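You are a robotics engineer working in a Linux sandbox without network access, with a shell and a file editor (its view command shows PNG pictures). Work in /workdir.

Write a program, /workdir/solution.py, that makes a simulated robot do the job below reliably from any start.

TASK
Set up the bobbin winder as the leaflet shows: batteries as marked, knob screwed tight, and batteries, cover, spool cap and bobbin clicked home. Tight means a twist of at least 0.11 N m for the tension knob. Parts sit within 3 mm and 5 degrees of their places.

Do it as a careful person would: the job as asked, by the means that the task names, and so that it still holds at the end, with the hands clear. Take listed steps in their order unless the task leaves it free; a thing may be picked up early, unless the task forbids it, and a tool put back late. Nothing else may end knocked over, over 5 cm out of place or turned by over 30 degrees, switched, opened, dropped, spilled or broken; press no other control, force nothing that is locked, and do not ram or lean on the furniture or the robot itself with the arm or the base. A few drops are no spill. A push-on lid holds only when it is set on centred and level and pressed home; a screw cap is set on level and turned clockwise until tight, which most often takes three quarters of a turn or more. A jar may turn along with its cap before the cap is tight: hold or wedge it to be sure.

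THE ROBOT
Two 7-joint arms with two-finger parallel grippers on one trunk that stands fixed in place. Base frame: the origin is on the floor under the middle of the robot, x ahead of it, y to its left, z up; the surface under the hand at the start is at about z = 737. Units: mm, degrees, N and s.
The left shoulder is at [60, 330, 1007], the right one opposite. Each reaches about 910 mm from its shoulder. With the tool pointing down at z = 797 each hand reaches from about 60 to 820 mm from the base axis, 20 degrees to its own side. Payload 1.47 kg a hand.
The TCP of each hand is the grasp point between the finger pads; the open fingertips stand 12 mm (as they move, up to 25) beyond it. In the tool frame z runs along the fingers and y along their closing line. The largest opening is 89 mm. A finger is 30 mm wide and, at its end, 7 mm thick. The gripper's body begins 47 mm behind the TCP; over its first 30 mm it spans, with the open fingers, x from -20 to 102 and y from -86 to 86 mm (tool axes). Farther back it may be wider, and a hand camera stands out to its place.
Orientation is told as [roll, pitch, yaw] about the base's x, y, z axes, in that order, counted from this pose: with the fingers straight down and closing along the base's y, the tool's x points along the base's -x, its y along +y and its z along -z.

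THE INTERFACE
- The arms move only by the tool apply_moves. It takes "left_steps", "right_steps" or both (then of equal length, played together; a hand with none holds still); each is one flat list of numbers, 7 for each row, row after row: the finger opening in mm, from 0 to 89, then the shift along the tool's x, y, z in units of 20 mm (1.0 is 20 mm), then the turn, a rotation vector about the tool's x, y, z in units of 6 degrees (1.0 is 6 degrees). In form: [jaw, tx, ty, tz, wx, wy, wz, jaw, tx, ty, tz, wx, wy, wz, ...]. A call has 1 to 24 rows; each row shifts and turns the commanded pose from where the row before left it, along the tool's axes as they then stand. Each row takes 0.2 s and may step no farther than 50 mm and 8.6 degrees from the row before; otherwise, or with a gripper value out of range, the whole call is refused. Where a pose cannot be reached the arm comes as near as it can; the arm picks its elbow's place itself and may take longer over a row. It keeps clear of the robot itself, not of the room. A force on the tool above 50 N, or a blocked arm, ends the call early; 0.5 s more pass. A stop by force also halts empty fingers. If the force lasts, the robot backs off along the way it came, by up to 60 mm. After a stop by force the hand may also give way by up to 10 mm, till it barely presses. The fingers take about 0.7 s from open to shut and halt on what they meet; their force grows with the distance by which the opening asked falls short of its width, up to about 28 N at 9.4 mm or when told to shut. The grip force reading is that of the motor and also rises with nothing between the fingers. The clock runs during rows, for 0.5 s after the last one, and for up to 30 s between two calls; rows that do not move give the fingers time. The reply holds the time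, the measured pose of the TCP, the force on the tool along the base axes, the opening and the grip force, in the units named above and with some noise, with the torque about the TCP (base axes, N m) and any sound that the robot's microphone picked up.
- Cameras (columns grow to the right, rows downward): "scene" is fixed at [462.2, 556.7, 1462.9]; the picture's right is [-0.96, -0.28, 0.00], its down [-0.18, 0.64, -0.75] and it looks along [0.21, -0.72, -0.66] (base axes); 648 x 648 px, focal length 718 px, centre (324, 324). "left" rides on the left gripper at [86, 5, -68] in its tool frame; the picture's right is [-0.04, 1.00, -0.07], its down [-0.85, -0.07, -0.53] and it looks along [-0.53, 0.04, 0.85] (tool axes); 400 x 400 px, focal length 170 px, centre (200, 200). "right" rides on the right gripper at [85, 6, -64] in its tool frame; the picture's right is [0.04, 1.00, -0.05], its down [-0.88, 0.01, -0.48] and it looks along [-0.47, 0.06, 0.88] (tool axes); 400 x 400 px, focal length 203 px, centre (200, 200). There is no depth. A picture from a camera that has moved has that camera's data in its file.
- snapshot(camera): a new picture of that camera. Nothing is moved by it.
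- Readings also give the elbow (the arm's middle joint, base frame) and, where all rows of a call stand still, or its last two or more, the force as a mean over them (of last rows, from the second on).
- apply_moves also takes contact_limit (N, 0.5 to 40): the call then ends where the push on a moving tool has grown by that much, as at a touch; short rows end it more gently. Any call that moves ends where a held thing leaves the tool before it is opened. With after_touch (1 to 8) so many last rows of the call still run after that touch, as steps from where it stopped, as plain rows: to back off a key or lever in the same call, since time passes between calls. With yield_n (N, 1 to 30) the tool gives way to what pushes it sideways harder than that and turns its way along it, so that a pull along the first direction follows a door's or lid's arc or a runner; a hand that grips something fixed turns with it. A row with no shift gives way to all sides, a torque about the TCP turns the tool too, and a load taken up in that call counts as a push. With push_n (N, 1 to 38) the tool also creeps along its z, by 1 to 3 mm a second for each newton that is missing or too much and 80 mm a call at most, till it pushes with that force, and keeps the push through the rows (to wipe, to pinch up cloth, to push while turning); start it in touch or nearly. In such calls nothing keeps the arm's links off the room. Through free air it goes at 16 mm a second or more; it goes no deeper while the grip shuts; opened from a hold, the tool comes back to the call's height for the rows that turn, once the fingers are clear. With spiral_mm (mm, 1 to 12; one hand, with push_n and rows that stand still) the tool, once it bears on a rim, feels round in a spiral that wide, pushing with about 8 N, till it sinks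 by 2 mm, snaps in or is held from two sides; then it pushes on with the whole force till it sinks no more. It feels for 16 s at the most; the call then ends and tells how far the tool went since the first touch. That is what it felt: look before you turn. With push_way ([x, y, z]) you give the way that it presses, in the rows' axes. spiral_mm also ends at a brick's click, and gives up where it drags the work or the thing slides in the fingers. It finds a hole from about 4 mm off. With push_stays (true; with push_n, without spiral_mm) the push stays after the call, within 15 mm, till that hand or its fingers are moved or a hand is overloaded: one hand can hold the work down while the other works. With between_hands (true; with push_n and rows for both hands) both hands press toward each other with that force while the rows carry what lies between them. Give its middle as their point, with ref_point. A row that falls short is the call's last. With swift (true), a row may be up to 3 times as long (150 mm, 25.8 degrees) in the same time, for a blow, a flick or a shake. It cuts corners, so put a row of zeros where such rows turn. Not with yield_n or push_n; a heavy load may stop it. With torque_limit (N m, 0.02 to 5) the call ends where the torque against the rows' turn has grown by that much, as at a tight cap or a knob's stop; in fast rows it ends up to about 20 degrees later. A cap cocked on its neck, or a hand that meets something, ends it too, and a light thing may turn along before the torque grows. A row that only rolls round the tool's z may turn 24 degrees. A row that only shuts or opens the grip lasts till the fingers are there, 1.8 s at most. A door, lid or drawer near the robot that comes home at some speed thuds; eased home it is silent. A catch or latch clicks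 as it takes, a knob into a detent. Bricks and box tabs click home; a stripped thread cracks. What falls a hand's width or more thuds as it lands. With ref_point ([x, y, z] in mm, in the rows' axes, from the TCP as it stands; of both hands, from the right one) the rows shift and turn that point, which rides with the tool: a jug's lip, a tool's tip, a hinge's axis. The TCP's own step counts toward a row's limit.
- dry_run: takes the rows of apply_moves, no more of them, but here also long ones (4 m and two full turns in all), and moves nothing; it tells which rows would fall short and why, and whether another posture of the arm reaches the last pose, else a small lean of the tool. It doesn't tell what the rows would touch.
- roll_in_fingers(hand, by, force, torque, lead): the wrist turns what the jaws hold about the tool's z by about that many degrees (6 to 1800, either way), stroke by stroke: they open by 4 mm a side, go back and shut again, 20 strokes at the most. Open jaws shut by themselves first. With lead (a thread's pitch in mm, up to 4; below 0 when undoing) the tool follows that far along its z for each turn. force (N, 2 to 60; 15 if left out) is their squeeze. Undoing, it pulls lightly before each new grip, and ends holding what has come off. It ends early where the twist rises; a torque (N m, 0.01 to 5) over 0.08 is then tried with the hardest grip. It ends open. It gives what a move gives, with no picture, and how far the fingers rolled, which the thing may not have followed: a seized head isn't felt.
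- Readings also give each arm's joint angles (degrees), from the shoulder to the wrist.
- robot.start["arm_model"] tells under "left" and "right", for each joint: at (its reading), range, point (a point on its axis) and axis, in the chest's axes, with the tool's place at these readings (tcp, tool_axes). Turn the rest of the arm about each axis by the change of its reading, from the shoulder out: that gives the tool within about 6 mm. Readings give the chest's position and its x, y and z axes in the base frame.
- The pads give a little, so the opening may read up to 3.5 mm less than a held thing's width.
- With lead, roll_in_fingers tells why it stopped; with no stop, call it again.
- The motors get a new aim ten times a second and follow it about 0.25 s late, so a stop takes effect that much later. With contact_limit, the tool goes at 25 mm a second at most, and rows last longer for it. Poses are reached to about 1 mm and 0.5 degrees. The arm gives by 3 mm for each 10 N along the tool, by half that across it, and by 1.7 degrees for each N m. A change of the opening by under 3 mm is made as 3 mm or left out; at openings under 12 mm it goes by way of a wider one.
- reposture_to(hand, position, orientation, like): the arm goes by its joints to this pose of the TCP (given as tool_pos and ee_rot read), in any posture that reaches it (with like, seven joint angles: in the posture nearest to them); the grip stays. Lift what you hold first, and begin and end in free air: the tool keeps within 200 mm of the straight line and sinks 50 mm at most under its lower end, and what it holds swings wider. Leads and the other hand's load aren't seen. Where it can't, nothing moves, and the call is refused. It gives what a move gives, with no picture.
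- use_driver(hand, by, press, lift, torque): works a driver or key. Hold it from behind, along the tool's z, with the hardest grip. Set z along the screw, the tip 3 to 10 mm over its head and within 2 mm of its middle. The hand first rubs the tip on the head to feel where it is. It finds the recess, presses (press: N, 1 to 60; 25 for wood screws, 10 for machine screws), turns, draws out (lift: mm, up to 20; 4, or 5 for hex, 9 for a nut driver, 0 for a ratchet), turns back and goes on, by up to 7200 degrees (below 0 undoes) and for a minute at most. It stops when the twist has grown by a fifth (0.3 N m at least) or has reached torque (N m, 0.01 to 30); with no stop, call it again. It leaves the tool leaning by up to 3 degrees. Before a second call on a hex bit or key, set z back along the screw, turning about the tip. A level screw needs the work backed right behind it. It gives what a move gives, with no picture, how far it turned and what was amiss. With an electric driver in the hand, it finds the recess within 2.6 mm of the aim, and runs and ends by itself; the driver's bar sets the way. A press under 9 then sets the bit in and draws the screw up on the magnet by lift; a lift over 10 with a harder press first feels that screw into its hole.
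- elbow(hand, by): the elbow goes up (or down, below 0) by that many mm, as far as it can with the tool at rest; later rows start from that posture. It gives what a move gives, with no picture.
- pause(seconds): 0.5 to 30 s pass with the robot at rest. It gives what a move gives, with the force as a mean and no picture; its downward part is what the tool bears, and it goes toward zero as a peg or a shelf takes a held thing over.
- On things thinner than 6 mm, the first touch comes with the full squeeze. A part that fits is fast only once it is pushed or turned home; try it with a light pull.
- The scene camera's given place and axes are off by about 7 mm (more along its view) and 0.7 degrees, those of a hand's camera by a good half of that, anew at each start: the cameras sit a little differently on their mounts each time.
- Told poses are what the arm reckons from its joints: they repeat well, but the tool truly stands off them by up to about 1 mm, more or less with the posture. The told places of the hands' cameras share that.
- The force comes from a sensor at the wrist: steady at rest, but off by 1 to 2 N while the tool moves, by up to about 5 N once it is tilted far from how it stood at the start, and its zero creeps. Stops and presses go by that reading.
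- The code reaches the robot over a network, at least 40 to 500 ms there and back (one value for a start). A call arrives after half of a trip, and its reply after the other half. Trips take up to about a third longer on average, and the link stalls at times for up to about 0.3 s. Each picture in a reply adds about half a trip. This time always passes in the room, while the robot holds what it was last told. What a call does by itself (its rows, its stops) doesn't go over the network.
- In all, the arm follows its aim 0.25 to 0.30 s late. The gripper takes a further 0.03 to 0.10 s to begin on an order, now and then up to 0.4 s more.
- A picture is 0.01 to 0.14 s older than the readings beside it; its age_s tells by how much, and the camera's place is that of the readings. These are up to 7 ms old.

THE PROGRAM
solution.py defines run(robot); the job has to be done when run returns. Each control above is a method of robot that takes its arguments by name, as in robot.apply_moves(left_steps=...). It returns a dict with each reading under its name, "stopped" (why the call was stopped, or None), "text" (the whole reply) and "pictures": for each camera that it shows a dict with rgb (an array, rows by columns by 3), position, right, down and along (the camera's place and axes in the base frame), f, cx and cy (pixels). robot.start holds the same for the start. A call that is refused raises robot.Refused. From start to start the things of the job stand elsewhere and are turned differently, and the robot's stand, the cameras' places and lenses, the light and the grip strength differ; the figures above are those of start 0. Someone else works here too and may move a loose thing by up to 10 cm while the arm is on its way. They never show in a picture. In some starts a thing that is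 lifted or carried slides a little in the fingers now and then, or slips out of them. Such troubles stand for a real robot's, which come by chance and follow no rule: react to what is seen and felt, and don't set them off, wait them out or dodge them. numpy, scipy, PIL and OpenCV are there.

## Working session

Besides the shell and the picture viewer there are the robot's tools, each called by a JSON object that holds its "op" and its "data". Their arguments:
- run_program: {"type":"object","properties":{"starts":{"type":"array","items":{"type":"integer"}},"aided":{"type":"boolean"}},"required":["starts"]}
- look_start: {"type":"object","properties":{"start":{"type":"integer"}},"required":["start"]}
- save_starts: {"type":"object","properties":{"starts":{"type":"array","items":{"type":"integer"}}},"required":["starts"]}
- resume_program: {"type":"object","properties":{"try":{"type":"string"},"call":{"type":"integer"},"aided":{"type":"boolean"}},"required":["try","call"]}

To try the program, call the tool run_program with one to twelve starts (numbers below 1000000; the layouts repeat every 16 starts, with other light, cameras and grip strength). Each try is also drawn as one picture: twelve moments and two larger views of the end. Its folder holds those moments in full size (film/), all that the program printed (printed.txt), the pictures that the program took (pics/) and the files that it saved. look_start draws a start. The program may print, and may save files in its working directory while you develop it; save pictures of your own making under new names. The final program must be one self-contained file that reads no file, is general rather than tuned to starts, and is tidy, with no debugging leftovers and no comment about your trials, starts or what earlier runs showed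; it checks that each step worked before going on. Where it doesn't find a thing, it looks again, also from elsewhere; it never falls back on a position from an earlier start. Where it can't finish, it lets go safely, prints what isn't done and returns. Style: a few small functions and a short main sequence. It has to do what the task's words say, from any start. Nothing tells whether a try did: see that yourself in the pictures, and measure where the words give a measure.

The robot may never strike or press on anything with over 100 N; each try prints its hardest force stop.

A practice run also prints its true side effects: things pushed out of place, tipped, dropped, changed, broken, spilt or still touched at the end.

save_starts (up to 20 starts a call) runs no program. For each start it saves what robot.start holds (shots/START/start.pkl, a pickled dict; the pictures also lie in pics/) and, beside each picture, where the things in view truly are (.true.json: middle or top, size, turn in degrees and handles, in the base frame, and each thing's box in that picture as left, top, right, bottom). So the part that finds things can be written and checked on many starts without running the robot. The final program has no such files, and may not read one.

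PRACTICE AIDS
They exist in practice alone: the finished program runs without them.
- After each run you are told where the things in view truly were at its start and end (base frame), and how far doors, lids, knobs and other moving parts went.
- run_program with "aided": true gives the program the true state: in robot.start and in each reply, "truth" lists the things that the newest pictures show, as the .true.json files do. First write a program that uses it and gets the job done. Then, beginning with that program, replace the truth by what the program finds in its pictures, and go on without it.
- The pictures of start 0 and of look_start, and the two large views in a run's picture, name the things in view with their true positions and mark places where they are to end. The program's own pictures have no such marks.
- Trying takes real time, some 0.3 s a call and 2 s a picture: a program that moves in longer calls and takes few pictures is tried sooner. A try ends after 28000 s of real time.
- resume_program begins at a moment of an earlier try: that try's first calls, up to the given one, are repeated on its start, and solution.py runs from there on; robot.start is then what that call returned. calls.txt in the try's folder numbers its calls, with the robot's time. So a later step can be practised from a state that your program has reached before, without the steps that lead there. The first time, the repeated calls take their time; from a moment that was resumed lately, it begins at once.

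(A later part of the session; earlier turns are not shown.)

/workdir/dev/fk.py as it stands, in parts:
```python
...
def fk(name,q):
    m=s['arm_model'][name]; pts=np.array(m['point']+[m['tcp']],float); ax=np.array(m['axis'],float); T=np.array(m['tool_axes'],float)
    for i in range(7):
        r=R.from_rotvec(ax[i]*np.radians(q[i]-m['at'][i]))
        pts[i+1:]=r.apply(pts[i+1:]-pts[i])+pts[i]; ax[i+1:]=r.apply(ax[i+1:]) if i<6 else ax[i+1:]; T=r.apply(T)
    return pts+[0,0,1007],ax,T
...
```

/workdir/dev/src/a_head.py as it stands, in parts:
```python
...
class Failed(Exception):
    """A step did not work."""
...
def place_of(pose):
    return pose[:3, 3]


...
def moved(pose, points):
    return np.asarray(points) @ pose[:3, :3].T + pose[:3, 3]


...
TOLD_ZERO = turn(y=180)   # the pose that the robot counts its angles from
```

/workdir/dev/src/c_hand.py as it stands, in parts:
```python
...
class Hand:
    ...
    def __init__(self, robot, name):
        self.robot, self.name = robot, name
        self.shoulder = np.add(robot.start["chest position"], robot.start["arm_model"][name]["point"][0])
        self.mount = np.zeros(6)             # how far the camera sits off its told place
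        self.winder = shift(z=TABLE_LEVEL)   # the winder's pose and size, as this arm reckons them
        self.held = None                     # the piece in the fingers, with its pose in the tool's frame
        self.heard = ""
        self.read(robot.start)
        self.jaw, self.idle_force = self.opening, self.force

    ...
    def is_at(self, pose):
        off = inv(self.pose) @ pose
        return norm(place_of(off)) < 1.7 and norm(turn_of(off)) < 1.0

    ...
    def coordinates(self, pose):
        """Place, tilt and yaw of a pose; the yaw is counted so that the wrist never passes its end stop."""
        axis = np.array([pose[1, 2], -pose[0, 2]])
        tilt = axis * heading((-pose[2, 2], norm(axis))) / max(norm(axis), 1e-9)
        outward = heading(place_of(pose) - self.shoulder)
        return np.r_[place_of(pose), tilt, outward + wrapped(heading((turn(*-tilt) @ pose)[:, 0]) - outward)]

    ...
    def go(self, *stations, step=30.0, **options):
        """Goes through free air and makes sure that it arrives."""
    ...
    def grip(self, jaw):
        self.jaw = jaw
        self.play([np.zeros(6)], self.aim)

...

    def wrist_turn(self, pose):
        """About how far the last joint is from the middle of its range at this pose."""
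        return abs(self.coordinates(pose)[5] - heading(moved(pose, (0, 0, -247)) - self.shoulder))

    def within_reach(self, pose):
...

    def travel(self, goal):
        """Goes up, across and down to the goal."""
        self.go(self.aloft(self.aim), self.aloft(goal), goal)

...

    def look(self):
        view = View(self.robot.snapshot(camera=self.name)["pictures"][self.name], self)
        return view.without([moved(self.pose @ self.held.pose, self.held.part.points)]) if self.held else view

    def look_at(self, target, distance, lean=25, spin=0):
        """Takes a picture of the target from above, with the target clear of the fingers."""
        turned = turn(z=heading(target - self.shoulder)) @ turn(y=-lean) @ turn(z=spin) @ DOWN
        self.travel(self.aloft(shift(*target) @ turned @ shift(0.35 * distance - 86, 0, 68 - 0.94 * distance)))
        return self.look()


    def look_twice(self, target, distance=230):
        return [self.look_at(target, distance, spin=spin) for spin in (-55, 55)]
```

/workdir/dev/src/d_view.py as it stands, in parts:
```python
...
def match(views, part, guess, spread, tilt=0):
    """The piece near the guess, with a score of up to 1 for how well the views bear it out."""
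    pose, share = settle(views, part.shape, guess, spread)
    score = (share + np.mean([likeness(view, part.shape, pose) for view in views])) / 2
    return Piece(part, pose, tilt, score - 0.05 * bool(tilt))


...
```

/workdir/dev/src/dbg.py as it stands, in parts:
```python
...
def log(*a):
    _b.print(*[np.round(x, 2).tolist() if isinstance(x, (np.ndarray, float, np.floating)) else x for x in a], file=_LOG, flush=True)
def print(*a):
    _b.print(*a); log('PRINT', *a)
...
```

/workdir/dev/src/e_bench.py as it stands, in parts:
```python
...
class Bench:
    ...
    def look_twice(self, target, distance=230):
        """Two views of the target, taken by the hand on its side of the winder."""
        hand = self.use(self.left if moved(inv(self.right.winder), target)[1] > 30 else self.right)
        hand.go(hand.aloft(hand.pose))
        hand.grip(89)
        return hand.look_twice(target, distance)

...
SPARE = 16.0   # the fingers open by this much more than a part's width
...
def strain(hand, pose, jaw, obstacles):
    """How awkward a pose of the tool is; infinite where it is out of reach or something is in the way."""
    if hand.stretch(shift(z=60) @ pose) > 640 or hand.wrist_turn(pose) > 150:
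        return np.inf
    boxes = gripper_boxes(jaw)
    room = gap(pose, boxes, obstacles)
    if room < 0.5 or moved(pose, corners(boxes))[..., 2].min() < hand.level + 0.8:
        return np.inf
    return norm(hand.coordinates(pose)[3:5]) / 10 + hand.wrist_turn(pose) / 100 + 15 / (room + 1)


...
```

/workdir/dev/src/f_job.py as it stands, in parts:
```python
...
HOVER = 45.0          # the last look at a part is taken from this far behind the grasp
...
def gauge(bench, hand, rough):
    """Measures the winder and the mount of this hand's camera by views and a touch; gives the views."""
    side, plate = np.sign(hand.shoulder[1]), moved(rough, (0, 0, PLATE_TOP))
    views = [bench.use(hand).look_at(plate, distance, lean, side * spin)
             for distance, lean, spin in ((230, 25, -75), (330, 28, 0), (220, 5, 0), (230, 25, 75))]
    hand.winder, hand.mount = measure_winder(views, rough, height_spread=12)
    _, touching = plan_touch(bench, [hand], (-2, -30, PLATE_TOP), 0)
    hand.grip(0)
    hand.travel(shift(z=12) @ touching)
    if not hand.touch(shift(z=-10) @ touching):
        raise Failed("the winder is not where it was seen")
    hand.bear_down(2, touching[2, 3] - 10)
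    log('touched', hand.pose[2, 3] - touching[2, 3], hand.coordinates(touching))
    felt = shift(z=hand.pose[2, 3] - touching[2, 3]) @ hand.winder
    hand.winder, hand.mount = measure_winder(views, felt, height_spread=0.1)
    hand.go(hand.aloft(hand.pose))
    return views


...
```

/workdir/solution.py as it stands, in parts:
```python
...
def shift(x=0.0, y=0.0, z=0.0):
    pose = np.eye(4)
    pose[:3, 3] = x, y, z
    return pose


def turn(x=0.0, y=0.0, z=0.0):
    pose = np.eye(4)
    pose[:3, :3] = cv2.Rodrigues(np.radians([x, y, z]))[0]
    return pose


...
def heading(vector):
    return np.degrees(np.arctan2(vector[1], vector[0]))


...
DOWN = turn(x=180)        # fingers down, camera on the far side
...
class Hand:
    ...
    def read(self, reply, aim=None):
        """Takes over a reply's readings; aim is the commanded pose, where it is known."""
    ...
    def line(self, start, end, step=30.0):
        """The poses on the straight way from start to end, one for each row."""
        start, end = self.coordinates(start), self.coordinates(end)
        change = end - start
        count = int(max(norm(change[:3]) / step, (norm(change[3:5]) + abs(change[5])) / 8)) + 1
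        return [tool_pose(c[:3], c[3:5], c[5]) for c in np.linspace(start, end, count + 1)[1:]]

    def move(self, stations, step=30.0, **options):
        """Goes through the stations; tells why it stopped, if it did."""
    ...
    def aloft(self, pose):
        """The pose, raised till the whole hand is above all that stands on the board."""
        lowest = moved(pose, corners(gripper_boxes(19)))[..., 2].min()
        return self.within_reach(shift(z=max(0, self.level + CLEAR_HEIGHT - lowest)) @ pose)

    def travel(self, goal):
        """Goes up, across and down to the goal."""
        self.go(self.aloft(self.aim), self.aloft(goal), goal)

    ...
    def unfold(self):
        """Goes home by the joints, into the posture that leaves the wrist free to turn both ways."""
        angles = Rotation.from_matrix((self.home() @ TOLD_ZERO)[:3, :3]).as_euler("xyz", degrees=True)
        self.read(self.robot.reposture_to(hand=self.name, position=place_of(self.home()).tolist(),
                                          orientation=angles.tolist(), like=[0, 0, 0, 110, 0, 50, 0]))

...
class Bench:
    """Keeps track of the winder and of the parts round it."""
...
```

View /workdir/pics/v.png

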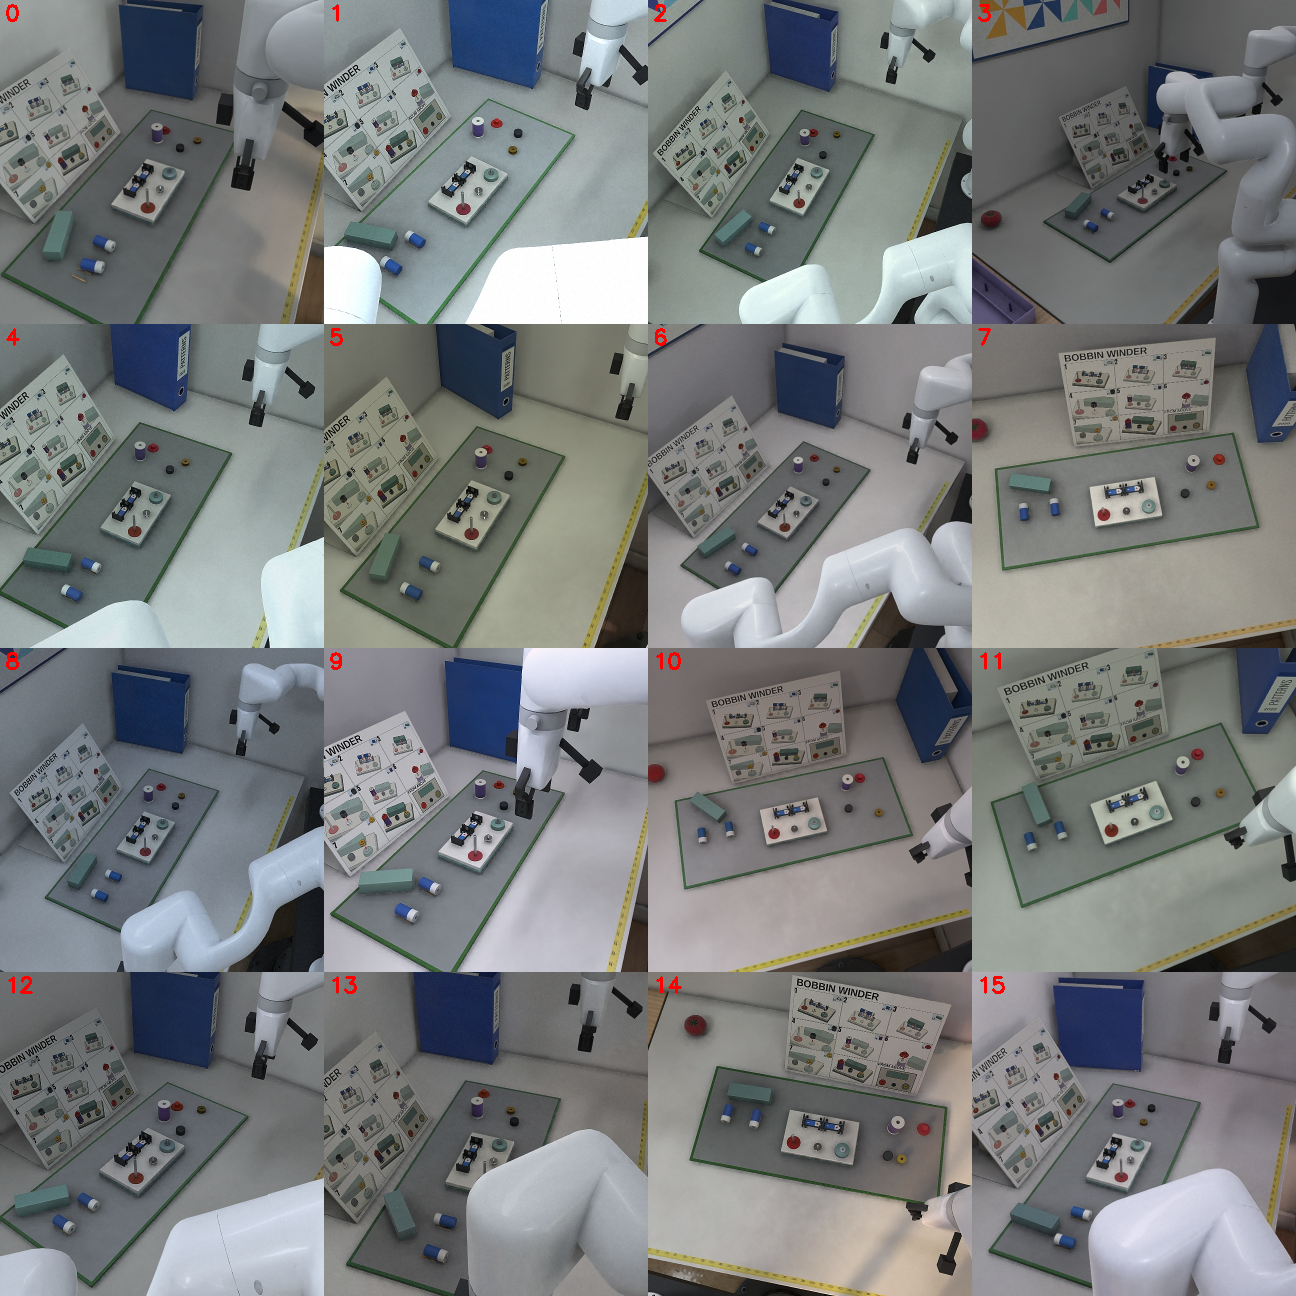

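```bash
cd /workdir
mkdir -p dev/exp && cat > dev/exp/elbow.py <<'E'

def run(robot):
    bench = Bench(robot)
    for hand in bench.hands:
        hand.unfold()
    h = bench.right
    def up():
        r = h.read(robot.elbow(hand='right', by=200)); log('ELBOW', r['right_elbow'], r['stopped'])
    def steps(goal):
        for p in h.line(h.aim, goal, 80)[::1]:
            h.move([p])
    W = np.array([660, 30, 770.])
    for home in (h.home(), shift(*h.shoulder + (520, 0, -20)) @ turn(y=-10) @ DOWN):
        log('== home'); h.travel(home); up()
        for i in range(2):
            log('== winder')
            for spin in (-55, 55):
                turned = turn(z=heading(W - h.shoulder)) @ turn(y=-25) @ turn(z=spin) @ DOWN
                h.travel(h.aloft(shift(*W) @ turned @ shift(0.35 * 230 - 86, 0, 68 - 0.94 * 230)))
            up()
            log('== back')
            steps(home) if i else h.travel(home)
            up()
E
cat dev/src/?_*.py dev/exp/elbow.py dev/src/dbg.py > solution.py
```

```text
(no output)
```

{"op": "run_program", "data": {"starts": [15], "aided": true}}

```text
start 15: the program ran to its end; ended at 88 s after 52 calls; force stops 0; side effects: none; picture: runs/015_start15/film.png
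truly, at the start (base frame, mm): large thread spool middle [710.0, -294.0, 778.0], turned -143.0 degrees; battery middle [668.0, 106.0, 765.0], turned 177.0 degrees; battery middle [673.0, 191.0, 765.0], turned -3.0 degrees; battery cover middle [762.0, 158.0, 769.0], turned 174.0 degrees; tension knob middle [620.0, -352.0, 761.0], turned 84.0 degrees; spool cap middle [694.0, -361.0, 761.0], turned -52.0 degrees; large bobbin middle [625.0, -281.0, 758.0], turned -160.0 degrees; orange thread reel middle [482.0, 644.0, 762.0], turned -93.0 degrees; bobbin winder middle [637.0, -91.0, 796.0], turned -93.0 degrees; case middle [691.0, 657.0, 770.0], turned -93.0 degrees; green-edged project board middle [655.0, -93.0, 750.0], turned -93.0 degrees
truly, at the end (base frame, mm): large thread spool middle [710.0, -294.0, 778.0], turned -143.0 degrees; battery middle [668.0, 106.0, 765.0], turned 177.0 degrees; battery middle [673.0, 191.0, 765.0], turned -3.0 degrees; battery cover middle [762.0, 158.0, 769.0], turned 174.0 degrees; tension knob middle [620.0, -352.0, 761.0], turned 84.0 degrees; spool cap middle [694.0, -361.0, 761.0], turned -52.0 degrees; large bobbin middle [625.0, -281.0, 758.0], turned -160.0 degrees; bobbin winder middle [637.0, -91.0, 796.0], turned -93.0 degrees; green-edged project board middle [655.0, -93.0, 750.0], turned -93.0 degrees; orange thread reel middle [482.0, 644.0, 762.0], turned -93.0 degrees; pattern binder middle [866.0, -585.0, 893.0], turned -80.0 degrees; bobbin winder leaflet middle [939.0, -151.0, 877.0], turned -95.0 degrees
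```

```bash
cd /workdir && cat > dev/elb.py <<'E'
import sys,re,numpy as np
sys.path.insert(0,'/workdir/dev')
from fk import fk
np.set_printoptions(precision=0,suppress=True)
for l in open(sys.argv[1]):
    m=re.match(r'(#\d+ t\S+) ([lr]) (\S+) (?:\{.*?\})? *(\[[^\]]*\]).* q (\[[^\]]*\])(.*)',l)
    if m:
        p,a,_=fk('left' if m[2]=='l' else 'right',eval(m[5]))
        print(m[1],m[2],m[3],m[4],m[5],'elbow',p[3],'bulk y',round((p[3]-130*a[3])[1]),m[6][:150])
    else: print(l.rstrip()[:200])
E
python3 dev/elb.py runs/015_start15/log.txt
```

```text
#1 t3.6 r repos0 [459.8, -330.2, 967.0] [0, -20, 0, 140, 0, 50, 0] elbow [   9. -330. 1300.] bulk y -460 
#2 t7.3 l repos0 [460.2, 329.8, 966.8] [0, -20, 0, 140, 0, 50, 0] elbow [   9.  330. 1300.] bulk y 200 
== home
#3 t8.7 r apply4 [460.0, -330.1, 966.9] [0, -20, 0, 140, 0, 50, 0] elbow [   9. -330. 1300.] bulk y -460 
#4 t9.6 r elbow0 [460.0, -330.1, 966.9] [0, -20, 0, 140, 0, 50, 0] elbow [   9. -330. 1300.] bulk y -460  right hand out of reach, approached as far as the arm can: row 1
ELBOW [5.9, -331.0, 1299.8] None
== winder
#5 t13.3 r apply16 [600.2, 1.3, 902.6] [19, 21, 12, 110, -9, 24, 62] elbow [ 201. -270. 1262.] bulk y -382 
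#6 t14.3 r apply2 [601.0, -0.2, 902.9] [19, 21, 12, 110, -9, 24, 62] elbow [ 201. -270. 1262.] bulk y -382 
#7 t18.3 r apply17 [606.3, -7.4, 903.6] [0, 24, 32, 109, -26, 26, -37] elbow [ 220. -302. 1257.] bulk y -412 
#8 t19.4 r elbow0 [606.2, -7.4, 903.1] [10, 22, 20, 110, -15, 24, -44] elbow [ 210. -285. 1260.] bulk y -398  right hand out of reach, approached as far as the arm can: row 1
ELBOW [209.9, -283.1, 1260.1] None
== back
#9 t23.2 r apply16 [459.7, -330.9, 967.8] [-9, -21, 9, 140, 4, 50, -3] elbow [   5. -313. 1299.] bulk y -443 
#10 t24.1 r elbow0 [459.8, -330.7, 967.8] [-9, -21, 9, 140, 4, 50, -3] elbow [   5. -313. 1299.] bulk y -443  right hand out of reach, approached as far as the arm can: row 1
ELBOW [5.8, -311.9, 1299.1] None
== winder
#11 t27.9 r apply16 [602.2, 0.8, 902.8] [12, 22, 20, 109, -16, 24, 67] elbow [ 208. -280. 1260.] bulk y -391 
#12 t31.9 r apply17 [606.4, -7.3, 902.8] [-7, 27, 40, 108, -33, 28, -33] elbow [ 232. -317. 1250.] bulk y -425 
#13 t32.9 r elbow0 [606.4, -7.5, 902.8] [-1, 24, 33, 109, -26, 27, -37] elbow [ 220. -304. 1257.] bulk y -414  right hand out of reach, approached as far as the arm can: row 1
ELBOW [223.1, -304.0, 1254.1] None
== back
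#14 t33.9 r apply2 [594.9, -31.9, 907.0] [-3, 20, 34, 113, -22, 26, -34] elbow [ 202. -308. 1267.] bulk y -419 
#15 t35.0 r apply3 [583.2, -57.7, 912.6] [-7, 16, 35, 117, -17, 27, -33] elbow [ 185. -315. 1277.] bulk y -429 
#16 t36.0 r apply2 [572.4, -81.8, 917.3] [-9, 11, 36, 121, -12, 28, -31] elbow [ 161. -315. 1286.] bulk y -430 
#17 t37.0 r apply2 [561.6, -106.9, 922.8] [-11, 7, 36, 124, -7, 30, -30] elbow [ 142. -315. 1293.] bulk y -432 
#18 t38.0 r apply2 [549.6, -131.5, 927.4] [-13, 3, 35, 127, 0, 31, -30] elbow [ 124. -314. 1297.] bulk y -434 
#19 t39.3 r apply3 [538.8, -156.7, 932.2] [-15, -1, 34, 130, 3, 33, -28] elbow [ 105. -312. 1301.] bulk y -435 
#20 t40.3 r apply2 [527.9, -180.8, 937.6] [-15, -4, 32, 132, 6, 35, -27] elbow [  90. -309. 1302.] bulk y -434 
#21 t41.3 r apply2 [516.4, -205.5, 942.1] [-16, -8, 31, 134, 8, 38, -24] elbow [  71. -305. 1303.] bulk y -430 
#22 t42.3 r apply2 [504.7, -230.9, 948.0] [-17, -11, 29, 135, 10, 41, -22] elbow [  57. -303. 1303.] bulk y -429 
#23 t43.3 r apply2 [493.5, -255.6, 952.1] [-19, -14, 27, 137, 11, 44, -18] elbow [  44. -299. 1303.] bulk y -427 
#24 t44.2 r apply2 [482.6, -280.9, 957.2] [-20, -17, 25, 138, 11, 46, -15] elbow [  30. -295. 1301.] bulk y -424 
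#25 t45.2 r apply2 [470.6, -305.2, 961.4] [-22, -20, 24, 139, 12, 48, -12] elbow [  17. -290. 1299.] bulk y -418 
#26 t46.4 r apply3 [459.8, -329.9, 967.2] [-24, -22, 22, 140, 11, 51, -8] elbow [   9. -286. 1297.] bulk y -414 
#27 t47.3 r elbow0 [459.9, -329.7, 967.1] [-24, -22, 22, 140, 11, 51, -8] elbow [   9. -286. 1297.] bulk y -414  right hand out of reach, approached as far as the arm can: row 1
ELBOW [8.2, -284.2, 1296.0] None
== home
#28 t49.5 r apply8 [579.7, -330.9, 986.4] [-26, 1, 26, 114, 0, 53, 0] elbow [ 117. -332. 1299.] bulk y -462 
#29 t50.4 r elbow0 [579.8, -330.8, 986.3] [-26, 1, 26, 114, 0, 53, 0] elbow [ 117. -332. 1299.] bulk y -462  right hand out of reach, approached as far as the arm can: row 1
ELBOW [120.0, -333.9, 1298.1] None
== winder
#30 t54.0 r apply15 [602.0, 0.0, 902.1] [4, 23, 28, 109, -23, 25, 71] elbow [ 215. -294. 1259.] bulk y -405 
#31 t58.0 r apply17 [606.2, -7.7, 902.4] [-13, 30, 48, 107, -42, 31, -27] elbow [ 241. -332. 1243.] bulk y -435 
#32 t59.1 r elbow0 [606.4, -8.1, 902.1] [2, 24, 30, 109, -24, 26, -38] elbow [ 220. -298. 1256.] bulk y -409  right hand out of reach, approached as far as the arm can: row 1
ELBOW [219.9, -298.1, 1256.1] None
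== back
#33 t62.9 r apply16 [579.1, -329.9, 987.3] [-17, 1, 17, 114, 0, 54, 0] elbow [ 117. -332. 1299.] bulk y -462 
#34 t63.8 r elbow0 [579.1, -329.7, 987.1] [-17, 1, 17, 114, 0, 54, 0] elbow [ 117. -332. 1299.] bulk y -462  right hand out of reach, approached as far as the arm can: row 1
ELBOW [121.0, -332.0, 1298.0] None
== winder
#35 t67.4 r apply15 [604.2, 0.1, 902.2] [12, 22, 19, 109, -16, 24, 67] elbow [ 209. -281. 1260.] bulk y -393 
#36 t68.4 r apply2 [602.0, 0.1, 903.3] [12, 22, 20, 110, -16, 24, 66] elbow [ 208. -280. 1260.] bulk y -391 
#37 t72.4 r apply17 [606.6, -7.6, 903.0] [-8, 27, 41, 108, -35, 28, -31] elbow [ 232. -319. 1250.] bulk y -427 
#38 t73.4 r elbow0 [605.7, -7.3, 902.7] [-1, 24, 34, 109, -28, 26, -35] elbow [ 219. -303. 1257.] bulk y -412  right hand out of reach, approached as far as the arm can: row 1
ELBOW [222.9, -304.9, 1254.9] None
== back
#39 t74.4 r apply2 [604.0, -32.4, 909.4] [-4, 21, 35, 111, -23, 27, -34] elbow [ 207. -310. 1265.] bulk y -421 
#40 t75.4 r apply2 [602.2, -56.7, 915.9] [-7, 19, 35, 113, -19, 29, -32] elbow [ 199. -317. 1270.] bulk y -431 
#41 t76.3 r apply2 [599.7, -82.2, 922.9] [-9, 16, 35, 115, -15, 30, -31] elbow [ 185. -319. 1277.] bulk y -436 
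#42 t77.3 r apply2 [597.9, -106.8, 928.4] [-11, 13, 35, 116, -11, 32, -29] elbow [ 172. -321. 1283.] bulk y -439 
#43 t78.3 r apply2 [595.5, -131.2, 935.2] [-13, 11, 34, 117, -8, 34, -27] elbow [ 163. -324. 1286.] bulk y -445 
#44 t79.3 r apply2 [593.7, -155.8, 941.4] [-14, 9, 33, 118, -5, 36, -24] elbow [ 154. -324. 1289.] bulk y -447 
#45 t80.3 r apply2 [592.3, -180.7, 948.5] [-16, 7, 32, 118, -3, 39, -22] elbow [ 145. -325. 1292.] bulk y -450 
#46 t81.3 r apply2 [589.3, -206.1, 954.3] [-17, 5, 30, 118, -1, 41, -19] elbow [ 135. -326. 1295.] bulk y -452 
#47 t82.5 r apply3 [588.3, -230.9, 960.9] [-18, 4, 29, 118, 0, 44, -15] elbow [ 131. -326. 1296.] bulk y -454 
#48 t83.7 r apply3 [585.2, -255.8, 967.9] [-19, 3, 27, 117, 0, 46, -11] elbow [ 126. -328. 1297.] bulk y -456 
#49 t84.6 r apply2 [583.6, -280.4, 973.8] [-20, 2, 26, 116, 0, 49, -7] elbow [ 122. -328. 1298.] bulk y -457 
#50 t85.6 r apply2 [582.4, -305.2, 980.5] [-21, 2, 24, 115, 0, 51, -4] elbow [ 122. -331. 1298.] bulk y -461 
#51 t86.8 r apply3 [579.5, -329.9, 986.9] [-22, 1, 22, 114, -1, 53, 0] elbow [ 117. -332. 1299.] bulk y -462 
#52 t87.7 r elbow0 [579.5, -329.7, 986.9] [-22, 1, 22, 114, -1, 53, 0] elbow [ 117. -332. 1299.] bulk y -462  right hand out of reach, approached as far as the arm can: row 1
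ELBOW [120.0, -332.9, 1298.0] None
cpu 0.38
```

```bash
cd /workdir && cat > dev/exp/sink.py <<'E'
import sys,re,numpy as np,glob
sys.path.insert(0,'/workdir/dev'); sys.path.insert(0,'/workdir')
from fk import fk,s
from scipy.optimize import least_squares
from scipy.spatial.transform import Rotation as R
src=''.join(open(f).read() for f in sorted(glob.glob('/workdir/dev/src/?_*.py'))); G={'__name__':'__main__'}; exec(src,G)
np.set_printoptions(precision=0,suppress=True)
C=G['corners'](G['gripper_boxes'](19)).reshape(-1,3)
def pose(n,q):
    p,a,T=fk(n,q); P=np.eye(4); P[:3,:3]=T.T; P[:3,3]=p[7]; return P
def ik(n,P,q0):
    like=np.array([0,0,0,110,0,50,0.]); w=np.array([0,0,1,0,.3,0,0])*0.02
    def f(q):
        D=np.linalg.inv(P)@pose(n,q); return np.r_[D[:3,3],5*R.from_matrix(D[:3,:3]).as_rotvec(degrees=True),w*(q-like)]
    return least_squares(f,q0,max_nfev=60).x
for f in ['014_start14','014_start15','013_start10']:
    last={}
    for l in open(f'/workdir/runs/{f}/log.txt'):
        m=re.match(r'(#\d+) t\S+ ([lr]) .* q (\[[^\]]*\])',l)
        if not m: continue
        n='left' if m[2]=='l' else 'right'; q=np.array(eval(m[3]),float); P=pose(n,q)
        if P[2,3]<880: continue
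        q=ik(n,P,q)
        if n in last and np.abs(q-last[n]).max()>10:
            pts=np.array([G['moved'](pose(n,last[n]+(q-last[n])*t),C) for t in np.linspace(0,1,11)])
            low=pts[...,2].min(1); far=pts[...,0].max(1)
            print(f,m[1],n,q,'sink',round(min(low[0],low[-1])-low.min()),'out',round(far.max()-max(far[0],far[-1])))
        last[n]=q
E
python3 dev/exp/sink.py > /tmp/sink.txt; wc -l /tmp/sink.txt; awk '{print $(NF-2),$0}' /tmp/sink.txt | sort -n | tail -5;  awk '{print $NF,$0}' /tmp/sink.txt | sort -n | tail -5; grep start14 /tmp/sink.txt | cut -d' ' -f2- | head -70
```

```text
170 /tmp/sink.txt
8 014_start14 #170 right [-109. -102.   68.  114.  112.   97.  -99.] sink 8 out 19
11 014_start14 #192 right [ -91. -104.   66.  112.  115.   99.  -97.] sink 11 out 18
21 013_start10 #136 left [ 34.  54. -37.  70.  -0.  35.  51.] sink 21 out 1
54 013_start10 #138 left [ 12.  59.   3.  43.  33.  72. -83.] sink 54 out 11
100 014_start14 #149 right [-98.  60. 118. 135. -57.  79.  43.] sink 100 out 0
25 014_start15 #223 right [  4.  12.  -0. 122.  -1.  20.  56.] sink 4 out 25
25 014_start15 #225 right [  3.  11.  -0. 121.  -0.  21. -55.] sink 0 out 25
39 014_start14 #223 right [-103.  -80.   82.  108.   96.   77.    9.] sink 0 out 39
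41 014_start14 #190 right [-85. -48. 103. 111.  70.  46.  12.] sink 0 out 41
42 013_start10 #288 right [  5.  24.   0. 107.   0.  23.   0.] sink 0 out 42
#3 right [ 26.   6.   0. 115.   0.  33.  -1.] sink 0 out 0
#5 right [ 29.  17.   0. 115.   1.  21. -75.] sink 0 out 0
#7 right [ 30.   4.   0. 117.   1.  30.  -0.] sink 0 out 0
#9 right [29. 35.  0. 77.  0. 61. -0.] sink 0 out 0
#11 right [ 31.  17.   0. 115.   0.  22.  76.] sink 0 out 0
#17 right [ 27.  41.   0.  69.   0.  68. -20.] sink 1 out 7
#18 right [  0. -20.   0. 140.   0.  50.   0.] sink 0 out 1
#19 left [ 27.  15.   0. 118.   1.  21. -75.] sink 0 out 0
#21 left [ 27.   1.   0. 120.   0.  29.  -0.] sink 0 out 0
#23 left [27. 32. -0. 82. -0. 59. -0.] sink 0 out 0
#25 left [ 29.  15.   0. 118.   0.  21.  75.] sink 0 out 0
#31 left [31. 49. -0. 56. -0. 74.  4.] sink 0 out 1
#34 left [  6.   9.  -0. 127.  -0.  18. -55.] sink 0 out 14
#36 left [  8.   9.   0. 127.   0.  18.  55.] sink 0 out 18
#56 left [ -1. -20.  -0. 140.   0.  49.   0.] sink 0 out 0
#60 right [ 30.  16.  -0. 117.  -1.  21.  55.] sink 0 out 0
#62 right [ 29.  17.   1. 117.   0.  21. -55.] sink 0 out 1
#75 right [ -1. -20.  -0. 139.   1.  50.  -0.] sink 0 out 5
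#78 left [  2.   2.   0. 136.   1.  16. -56.] sink 0 out 0
#80 left [  4.   2.  -0. 136.  -1.  17.  55.] sink 0 out 23
#98 left [ -0. -21.  -0. 140.   1.  49.   0.] sink 0 out 0
#101 right [ 30.  16.   0. 116.   0.  21.  55.] sink 0 out 1
#103 right [ 30.  16.   0. 116.   1.  21. -56.] sink 0 out 2
#105 right [  1. -20.  -0. 139.   0.  50.   0.] sink 0 out 0
#117 left [25. 48. -0. 61. -0. 69. -1.] sink 0 out 0
#120 left [  6.  15.   0. 119.   1.  21. -56.] sink 0 out 5
#122 left [  8.  15.  -0. 118.  -0.  21.  55.] sink 0 out 17
#142 left [  0. -20.  -0. 139.   0.  50.  -1.] sink 0 out 0
#145 right [ 29.  16.  -0. 117.  -0.  21.  56.] sink 0 out 0
#147 right [  5.  18.  25. 116. -16.  22. -44.] sink 2 out 2
#149 right [-98.  60. 118. 135. -57.  79.  43.] sink 100 out 0
#164 left [27. 53. -0. 52. -0. 73.  2.] sink 0 out 0
#165 left [  0. -20.   0. 139.  -0.  50.  -0.] sink 0 out 0
#168 right [-101.  -47.  100.  115.   71.   46.   10.] sink 0 out 0
#170 right [-109. -102.   68.  114.  112.   97.  -99.] sink 8 out 19
#188 right [-122. -105.   39.   72.  128.  128.  -26.] sink 0 out 19
#190 right [-85. -48. 103. 111.  70.  46.  12.] sink 0 out 41
#192 right [ -91. -104.   66.  112.  115.   99.  -97.] sink 11 out 18
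#201 right [-122. -108.   39.   73.  130.  127.  -25.] sink 0 out 0
#214 right [-127. -109.   30.   74.  138.  132.  -38.] sink 0 out 0
#220 right [-127. -112.   30.   75.  142.  131.  -20.] sink 0 out 0
#223 right [-103.  -80.   82.  108.   96.   77.    9.] sink 0 out 39
#225 right [-104.  -72.   87.  108.   90.   69. -102.] sink 0 out 13
#233 right [-142.  -84.   68.   49.  100.  109.  -17.] sink 0 out 4
#234 right [-116.  -85.   67.   51.  101.  110.  -19.] sink 0 out 0
#245 right [-116.  -94.   57.   56.  114.  112.  -18.] sink 0 out 0
#246 right [-115.  -88.   65.   53.  103.  110.  -20.] sink 0 out 1
#248 right [-83. -82.  80. 110.  97.  78.   8.] sink 0 out 9
#250 right [ -83.  -75.   85.  110.   92.   71. -102.] sink 0 out 2
#252 right [-31. -24.  29. 140.  15.  52. -12.] sink 0 out 0
#255 left [24. 29. -0. 91. -0. 58. 27.] sink 0 out 0
#262 left [ -1. -20.   0. 140.  -0.  49.  -0.] sink 0 out 0
#265 right [-112.  -85.   79.  107.  100.   80.   10.] sink 0 out 0
#267 right [-113.  -79.   83.  106.   95.   75. -100.] sink 0 out 25
#275 right [-153.  -86.   66.   46.  104.  109.    2.] sink 0 out 4
#276 right [-115.  -88.   65.   53.  104.  110.  -19.] sink 0 out 0
#288 right [-84. -85.  79. 110. 100.  80.   9.] sink 0 out 6
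#290 right [ -84.  -80.   81.  110.   95.   76. -102.] sink 0 out 4
#292 right [-46. -28.  41. 139.  24.  54. -19.] sink 0 out 0
#295 left [25. 28.  0. 89.  1. 61. -3.] sink 0 out 0
#305 left [  0. -20.   0. 140.  -0.  50.  -0.] sink 0 out 0
#308 right [-93. -93.  73. 129. 102.  89.   4.] sink 0 out 0
#310 right [ -95.  -98.   71.  130.  105.   93. -105.] sink 0 out 16
#329 right [-133. -115.   25.   82.  143.  138.  -27.] sink 0 out 1
#331 right [-86. -93.  74. 111. 105.  88.  10.] sink 0 out 8
#333 right [ -85.  -91.   75.  110.  104.   86. -100.] sink 0 out 2
#347 right [-62. -38.  54. 137.  38.  61. -29.] sink 0 out 0
```

```bash
cd /workdir && cp -r dev/src dev/src_v2 && python3 - <<'E'
import re
def sub(f,a,b,n=1):
    s=open(f).read(); assert s.count(a)>=1,(f,a); s=s.replace(a,b); open(f,'w').write(s)
c='dev/src/c_hand.py'; e='dev/src/e_bench.py'; j='dev/src/f_job.py'; d='dev/src/d_view.py'
s=open(c).read()
i=s.index('    def travel(self, goal):'); k=s.index('    def look(self):')
s=s[:i]+'''    def swing(self, pose):
        """Goes to the pose by the joints, ending with the elbow up, clear of the wall."""
        angles = Rotation.from_matrix((pose @ TOLD_ZERO)[:3, :3]).as_euler("xyz", degrees=True)
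        posture = [float(self.bearing(pose)), 20, 0, 100, 0, 45, float(self.wrist_turn(pose))]
        try:
            reply = self.read(self.robot.reposture_to(hand=self.name, position=place_of(pose).tolist(),
                                                      orientation=angles.tolist(), like=posture), pose)
        except self.robot.Refused:
            return self.go(pose)
        if reply["stopped"]:
            raise Failed(reply["stopped"])

    def rise(self):
        if not self.is_at(self.aloft(self.pose)):
            self.go(self.aloft(self.pose))

    def travel(self, goal, jaw=89):
        """Goes up, across and down to the goal with empty fingers."""
        self.rise()
        if jaw != self.jaw:
            self.grip(jaw)
        self.swing(self.aloft(goal))
        self.go(goal)

    def home(self):
        return shift(*self.shoulder + (400, 0, -40)) @ turn(y=-10) @ DOWN

'''+s[k:]
s=s.replace('''    def wrist_turn(self, pose):
        """About how far the last joint is from the middle of its range at this pose."""
        return abs(self.coordinates(pose)[5] - heading(moved(pose, (0, 0, -247)) - self.shoulder))
''','''    def bearing(self, pose):
        """The angle of the first joint at this pose."""
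        return heading(moved(pose, (0, 0, -247)) - self.shoulder)

    def wrist_turn(self, pose):
        """Roughly the angle of the last joint at this pose."""
        return self.bearing(pose) - self.coordinates(pose)[5]
''').replace('''        return self.look()


    def look_twice''','''        return self.look()

    def look_twice''').replace("self.jaw, self.idle_force = self.opening, self.force","self.jaw, self.idle_force = 89, self.force")
open(c,'w').write(s)
sub(e,'hand.wrist_turn(pose)','abs(hand.wrist_turn(pose))')
sub(e,'''        hand.go(hand.aloft(hand.pose))
        hand.grip(89)
''','')
sub(j,'''    hand.grip(0)
    hand.travel(shift(z=12) @ touching)''','''    hand.travel(shift(z=12) @ touching, jaw=0)''')
sub(j,'''    hand.go(hand.aloft(hand.pose))
    return views''','''    return views''')
sub(j,'hand.unfold()','hand.swing(hand.home())')
sub(j,'''    hand.go(hand.aloft(hand.pose))
    hand.grip(plan.width + SPARE)
    hand.travel(piece.pose @ plan.take @ shift(z=-HOVER))''','''    hand.travel(piece.pose @ plan.take @ shift(z=-HOVER), plan.width + SPARE)''')
sub(j,'''    hand.go(hand.aloft(hand.pose))
    hand.grip(jaw)
    hand.travel(shift(z=22) @ home)''','''    hand.travel(shift(z=22) @ home, jaw)''')
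sub(j,'''    hand.go(hand.aloft(hand.pose))
    hand.grip(jaw)
    hand.travel(shift(z=30) @ home)''','''    hand.travel(shift(z=30) @ home, jaw)''')
E
dev/build.sh; cat dev/summ.py
```

```text
1119 solution.py
import sys,re,glob
for d in sorted(glob.glob(f'/workdir/runs/{int(sys.argv[1]):03d}_start*'),key=lambda s:int(s.split('start')[-1])):
    if len(sys.argv)>2 and d.split('start')[-1] not in sys.argv[2:]: continue
    out=[d.split('_')[-1]]
    for l in open(d+'/log.txt'):
        v=lambda k=0: [round(float(x),1) for x in re.findall(r'\[([^]]*)\]',l)[k].split(',')]
        if l.startswith('====='): out.append('\n  '+l.split()[-1][:4])
        elif l.startswith('plan'): out.append(l.split()[1][0].upper()+str(round(float(l.split()[2]))))
        elif l.startswith('TRUE') and max(map(abs,v()[:2]))>2.4: out.append('T'+str(v()).replace(' ',''))
        elif l.startswith('winder') and float(l.split()[-1])<.7: out.append('w'+l.split()[-1])
        elif l.startswith('hover') and float(l.split()[-1])<.6: out.append('h'+l.split()[-1])
        elif l.startswith('touch at'): out.append(f't{v()[2]}')
        elif l.startswith('spiral'): out.append('S'+str(v()).replace(' ',''))
        elif l.startswith('down at'): out.append(f'd{v()[2]}')
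        elif l.startswith('pressed'): out.append(f'p{v()[2]}')
        elif l.startswith('seated') and (float(l.split()[-1])<.78 or max(map(abs,v()[:2]))>2): out.append('seated'+str(v()).replace(' ','')+l.split()[-1])
        elif l.startswith('cpu'): out.append(l.strip())
        elif l.startswith('knob at'): out.append(f'k{v()[2]}')
        elif l.startswith(('PRINT','TROUBLE','REFUSED','NOTE')): out.append('<'+l.strip()[:100]+'>')
        if 'heard:' in l: out.append('*'+l.split('heard:')[1].split()[0])
    print(' '.join(out) if len(sys.argv)>2 else ' '.join(out).replace('\n ','|'))
```

{"op": "run_program", "data": {"starts": [4,6,7,12,13], "aided": true}}

```text
start 4: the program ran to its end; ended at 811 s after 426 calls; force stops 0; side effects: none; picture: runs/016_start4/film.png
truly, at the start (base frame, mm): large thread spool middle [743.0, -180.0, 766.0], turned 168.0 degrees; battery middle [702.0, 223.0, 752.0], turned 175.0 degrees; battery middle [709.0, 306.0, 752.0], turned -5.0 degrees; battery cover middle [803.0, 251.0, 756.0], turned 12.0 degrees; tension knob middle [640.0, -157.0, 749.0], turned -26.0 degrees; spool cap middle [723.0, -231.0, 748.0], turned 100.0 degrees; large bobbin middle [608.0, -206.0, 745.0], turned -135.0 degrees; orange thread reel middle [534.0, 772.0, 749.0], turned -95.0 degrees; bobbin winder middle [664.0, 32.0, 783.0], turned -95.0 degrees; green-edged project board middle [684.0, 30.0, 737.0], turned -95.0 degrees
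truly, at the end (base frame, mm): large thread spool middle [641.0, 99.0, 790.0], turned -172.0 degrees; battery cover middle [694.0, 29.0, 779.0], turned -95.0 degrees; tension knob middle [634.0, 37.0, 781.0], turned 23.0 degrees; spool cap middle [641.0, 98.0, 823.0], turned 140.0 degrees; large bobbin middle [632.0, -25.0, 782.0], turned -109.0 degrees; bobbin winder middle [665.0, 31.0, 783.0], turned -95.0 degrees; pattern binder middle [847.0, -510.0, 890.0], turned -105.0 degrees; green-edged project board middle [684.0, 30.0, 737.0], turned -95.0 degrees

start 6: the program ran to its end; ended at 764 s after 407 calls; force stops 0; side effects: none; picture: runs/016_start6/film.png
truly, at the start (base frame, mm): large thread spool middle [739.0, -205.0, 768.0], turned 166.0 degrees; battery middle [714.0, 196.0, 754.0], turned -9.0 degrees; battery middle [725.0, 279.0, 754.0], turned -7.0 degrees; battery cover middle [821.0, 219.0, 758.0], turned 68.0 degrees; tension knob middle [617.0, -185.0, 750.0], turned -142.0 degrees; spool cap middle [712.0, -291.0, 749.0], turned -61.0 degrees; large bobbin middle [608.0, -265.0, 746.0], turned -20.0 degrees; orange thread reel middle [566.0, 749.0, 750.0], turned -97.0 degrees; case middle [775.0, 748.0, 758.0], turned -97.0 degrees
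truly, at the end (base frame, mm): large thread spool middle [650.0, 77.0, 793.0], turned -173.0 degrees; battery cover middle [702.0, 1.0, 782.0], turned 83.0 degrees; tension knob middle [639.0, 12.0, 784.0], turned 100.0 degrees; spool cap middle [649.0, 77.0, 829.0], turned -22.0 degrees; large bobbin middle [634.0, -53.0, 786.0], turned -12.0 degrees; bobbin winder middle [671.0, 5.0, 787.0], turned -97.0 degrees; pattern binder middle [851.0, -538.0, 882.0], turned -90.0 degrees

start 7: the program ran to its end; ended at 771 s after 412 calls; force stops 0; side effects: none; picture: runs/016_start7/film.png
truly, at the start (base frame, mm): large thread spool middle [722.0, -263.0, 783.0], turned 56.0 degrees; battery middle [656.0, 153.0, 769.0], turned 1.0 degrees; battery middle [655.0, 241.0, 769.0], turned 1.0 degrees; battery cover middle [736.0, 213.0, 773.0], turned -107.0 degrees; tension knob middle [640.0, -227.0, 765.0], turned 174.0 degrees; spool cap middle [734.0, -352.0, 765.0], turned 122.0 degrees; large bobbin middle [654.0, -309.0, 762.0], turned 3.0 degrees; orange thread reel middle [432.0, 672.0, 766.0], turned -89.0 degrees; case middle [640.0, 699.0, 773.0], turned -89.0 degrees
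truly, at the end (base frame, mm): large thread spool middle [609.0, 17.0, 808.0], turned 84.0 degrees; battery cover middle [672.0, -51.0, 796.0], turned 90.0 degrees; tension knob middle [608.0, -48.0, 799.0], turned 148.0 degrees; spool cap middle [609.0, 17.0, 843.0], turned 162.0 degrees; large bobbin middle [612.0, -113.0, 801.0], turned 16.0 degrees; bobbin winder middle [641.0, -51.0, 802.0], turned -90.0 degrees; green-edged project board middle [659.0, -51.0, 754.0], turned -89.0 degrees

start 12: the program ran to its end; ended at 759 s after 400 calls; force stops 1, the hardest at 50 N; side effects: none; picture: runs/016_start12/film.png
truly, at the start (base frame, mm): large thread spool middle [711.0, -307.0, 777.0], turned 19.0 degrees; battery middle [740.0, 77.0, 762.0], turned 169.0 degrees; battery middle [756.0, 159.0, 762.0], turned 170.0 degrees; battery cover middle [843.0, 123.0, 766.0], turned 42.0 degrees; tension knob middle [641.0, -268.0, 758.0], turned 132.0 degrees; spool cap middle [698.0, -376.0, 757.0], turned 26.0 degrees; large bobbin middle [621.0, -389.0, 754.0], turned -75.0 degrees; orange thread reel middle [631.0, 640.0, 757.0], turned -101.0 degrees; bobbin winder middle [683.0, -110.0, 797.0], turned -101.0 degrees; case middle [840.0, 623.0, 767.0], turned -101.0 degrees; green-edged project board middle [701.0, -114.0, 745.0], turned -101.0 degrees
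truly, at the end (base frame, mm): large thread spool middle [666.0, -32.0, 804.0], turned 32.0 degrees; battery cover middle [717.0, -117.0, 792.0], turned 79.0 degrees; tension knob middle [650.0, -100.0, 794.0], turned 152.0 degrees; spool cap middle [666.0, -32.0, 842.0], turned 51.0 degrees; large bobbin middle [640.0, -170.0, 796.0], turned -56.0 degrees; bobbin winder middle [684.0, -110.0, 797.0], turned -101.0 degrees; green-edged project board middle [702.0, -114.0, 745.0], turned -101.0 degrees

start 13: the program ran to its end; ended at 770 s after 416 calls; force stops 0; side effects: none; picture: runs/016_start13/film.png
truly, at the start (base frame, mm): large thread spool middle [684.0, -242.0, 769.0], turned -154.0 degrees; battery middle [631.0, 168.0, 754.0], turned -1.0 degrees; battery middle [618.0, 256.0, 754.0], turned 175.0 degrees; battery cover middle [737.0, 185.0, 759.0], turned 132.0 degrees; tension knob middle [567.0, -235.0, 750.0], turned -74.0 degrees; spool cap middle [696.0, -350.0, 750.0], turned -62.0 degrees; large bobbin middle [592.0, -287.0, 747.0], turned -135.0 degrees; orange thread reel middle [425.0, 693.0, 750.0], turned -91.0 degrees; bobbin winder middle [607.0, -37.0, 788.0], turned -91.0 degrees; case middle [634.0, 713.0, 761.0], turned -91.0 degrees; green-edged project board middle [627.0, -37.0, 739.0], turned -91.0 degrees
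truly, at the end (base frame, mm): large thread spool middle [577.0, 34.0, 795.0], turned -134.0 degrees; battery cover middle [639.0, -37.0, 783.0], turned -91.0 degrees; tension knob middle [573.0, -33.0, 786.0], turned -176.0 degrees; spool cap middle [577.0, 34.0, 831.0], turned -179.0 degrees; large bobbin middle [576.0, -100.0, 787.0], turned -113.0 degrees; bobbin winder middle [607.0, -37.0, 788.0], turned -91.0 degrees; green-edged project board middle [627.0, -37.0, 739.0], turned -91.0 degrees
```

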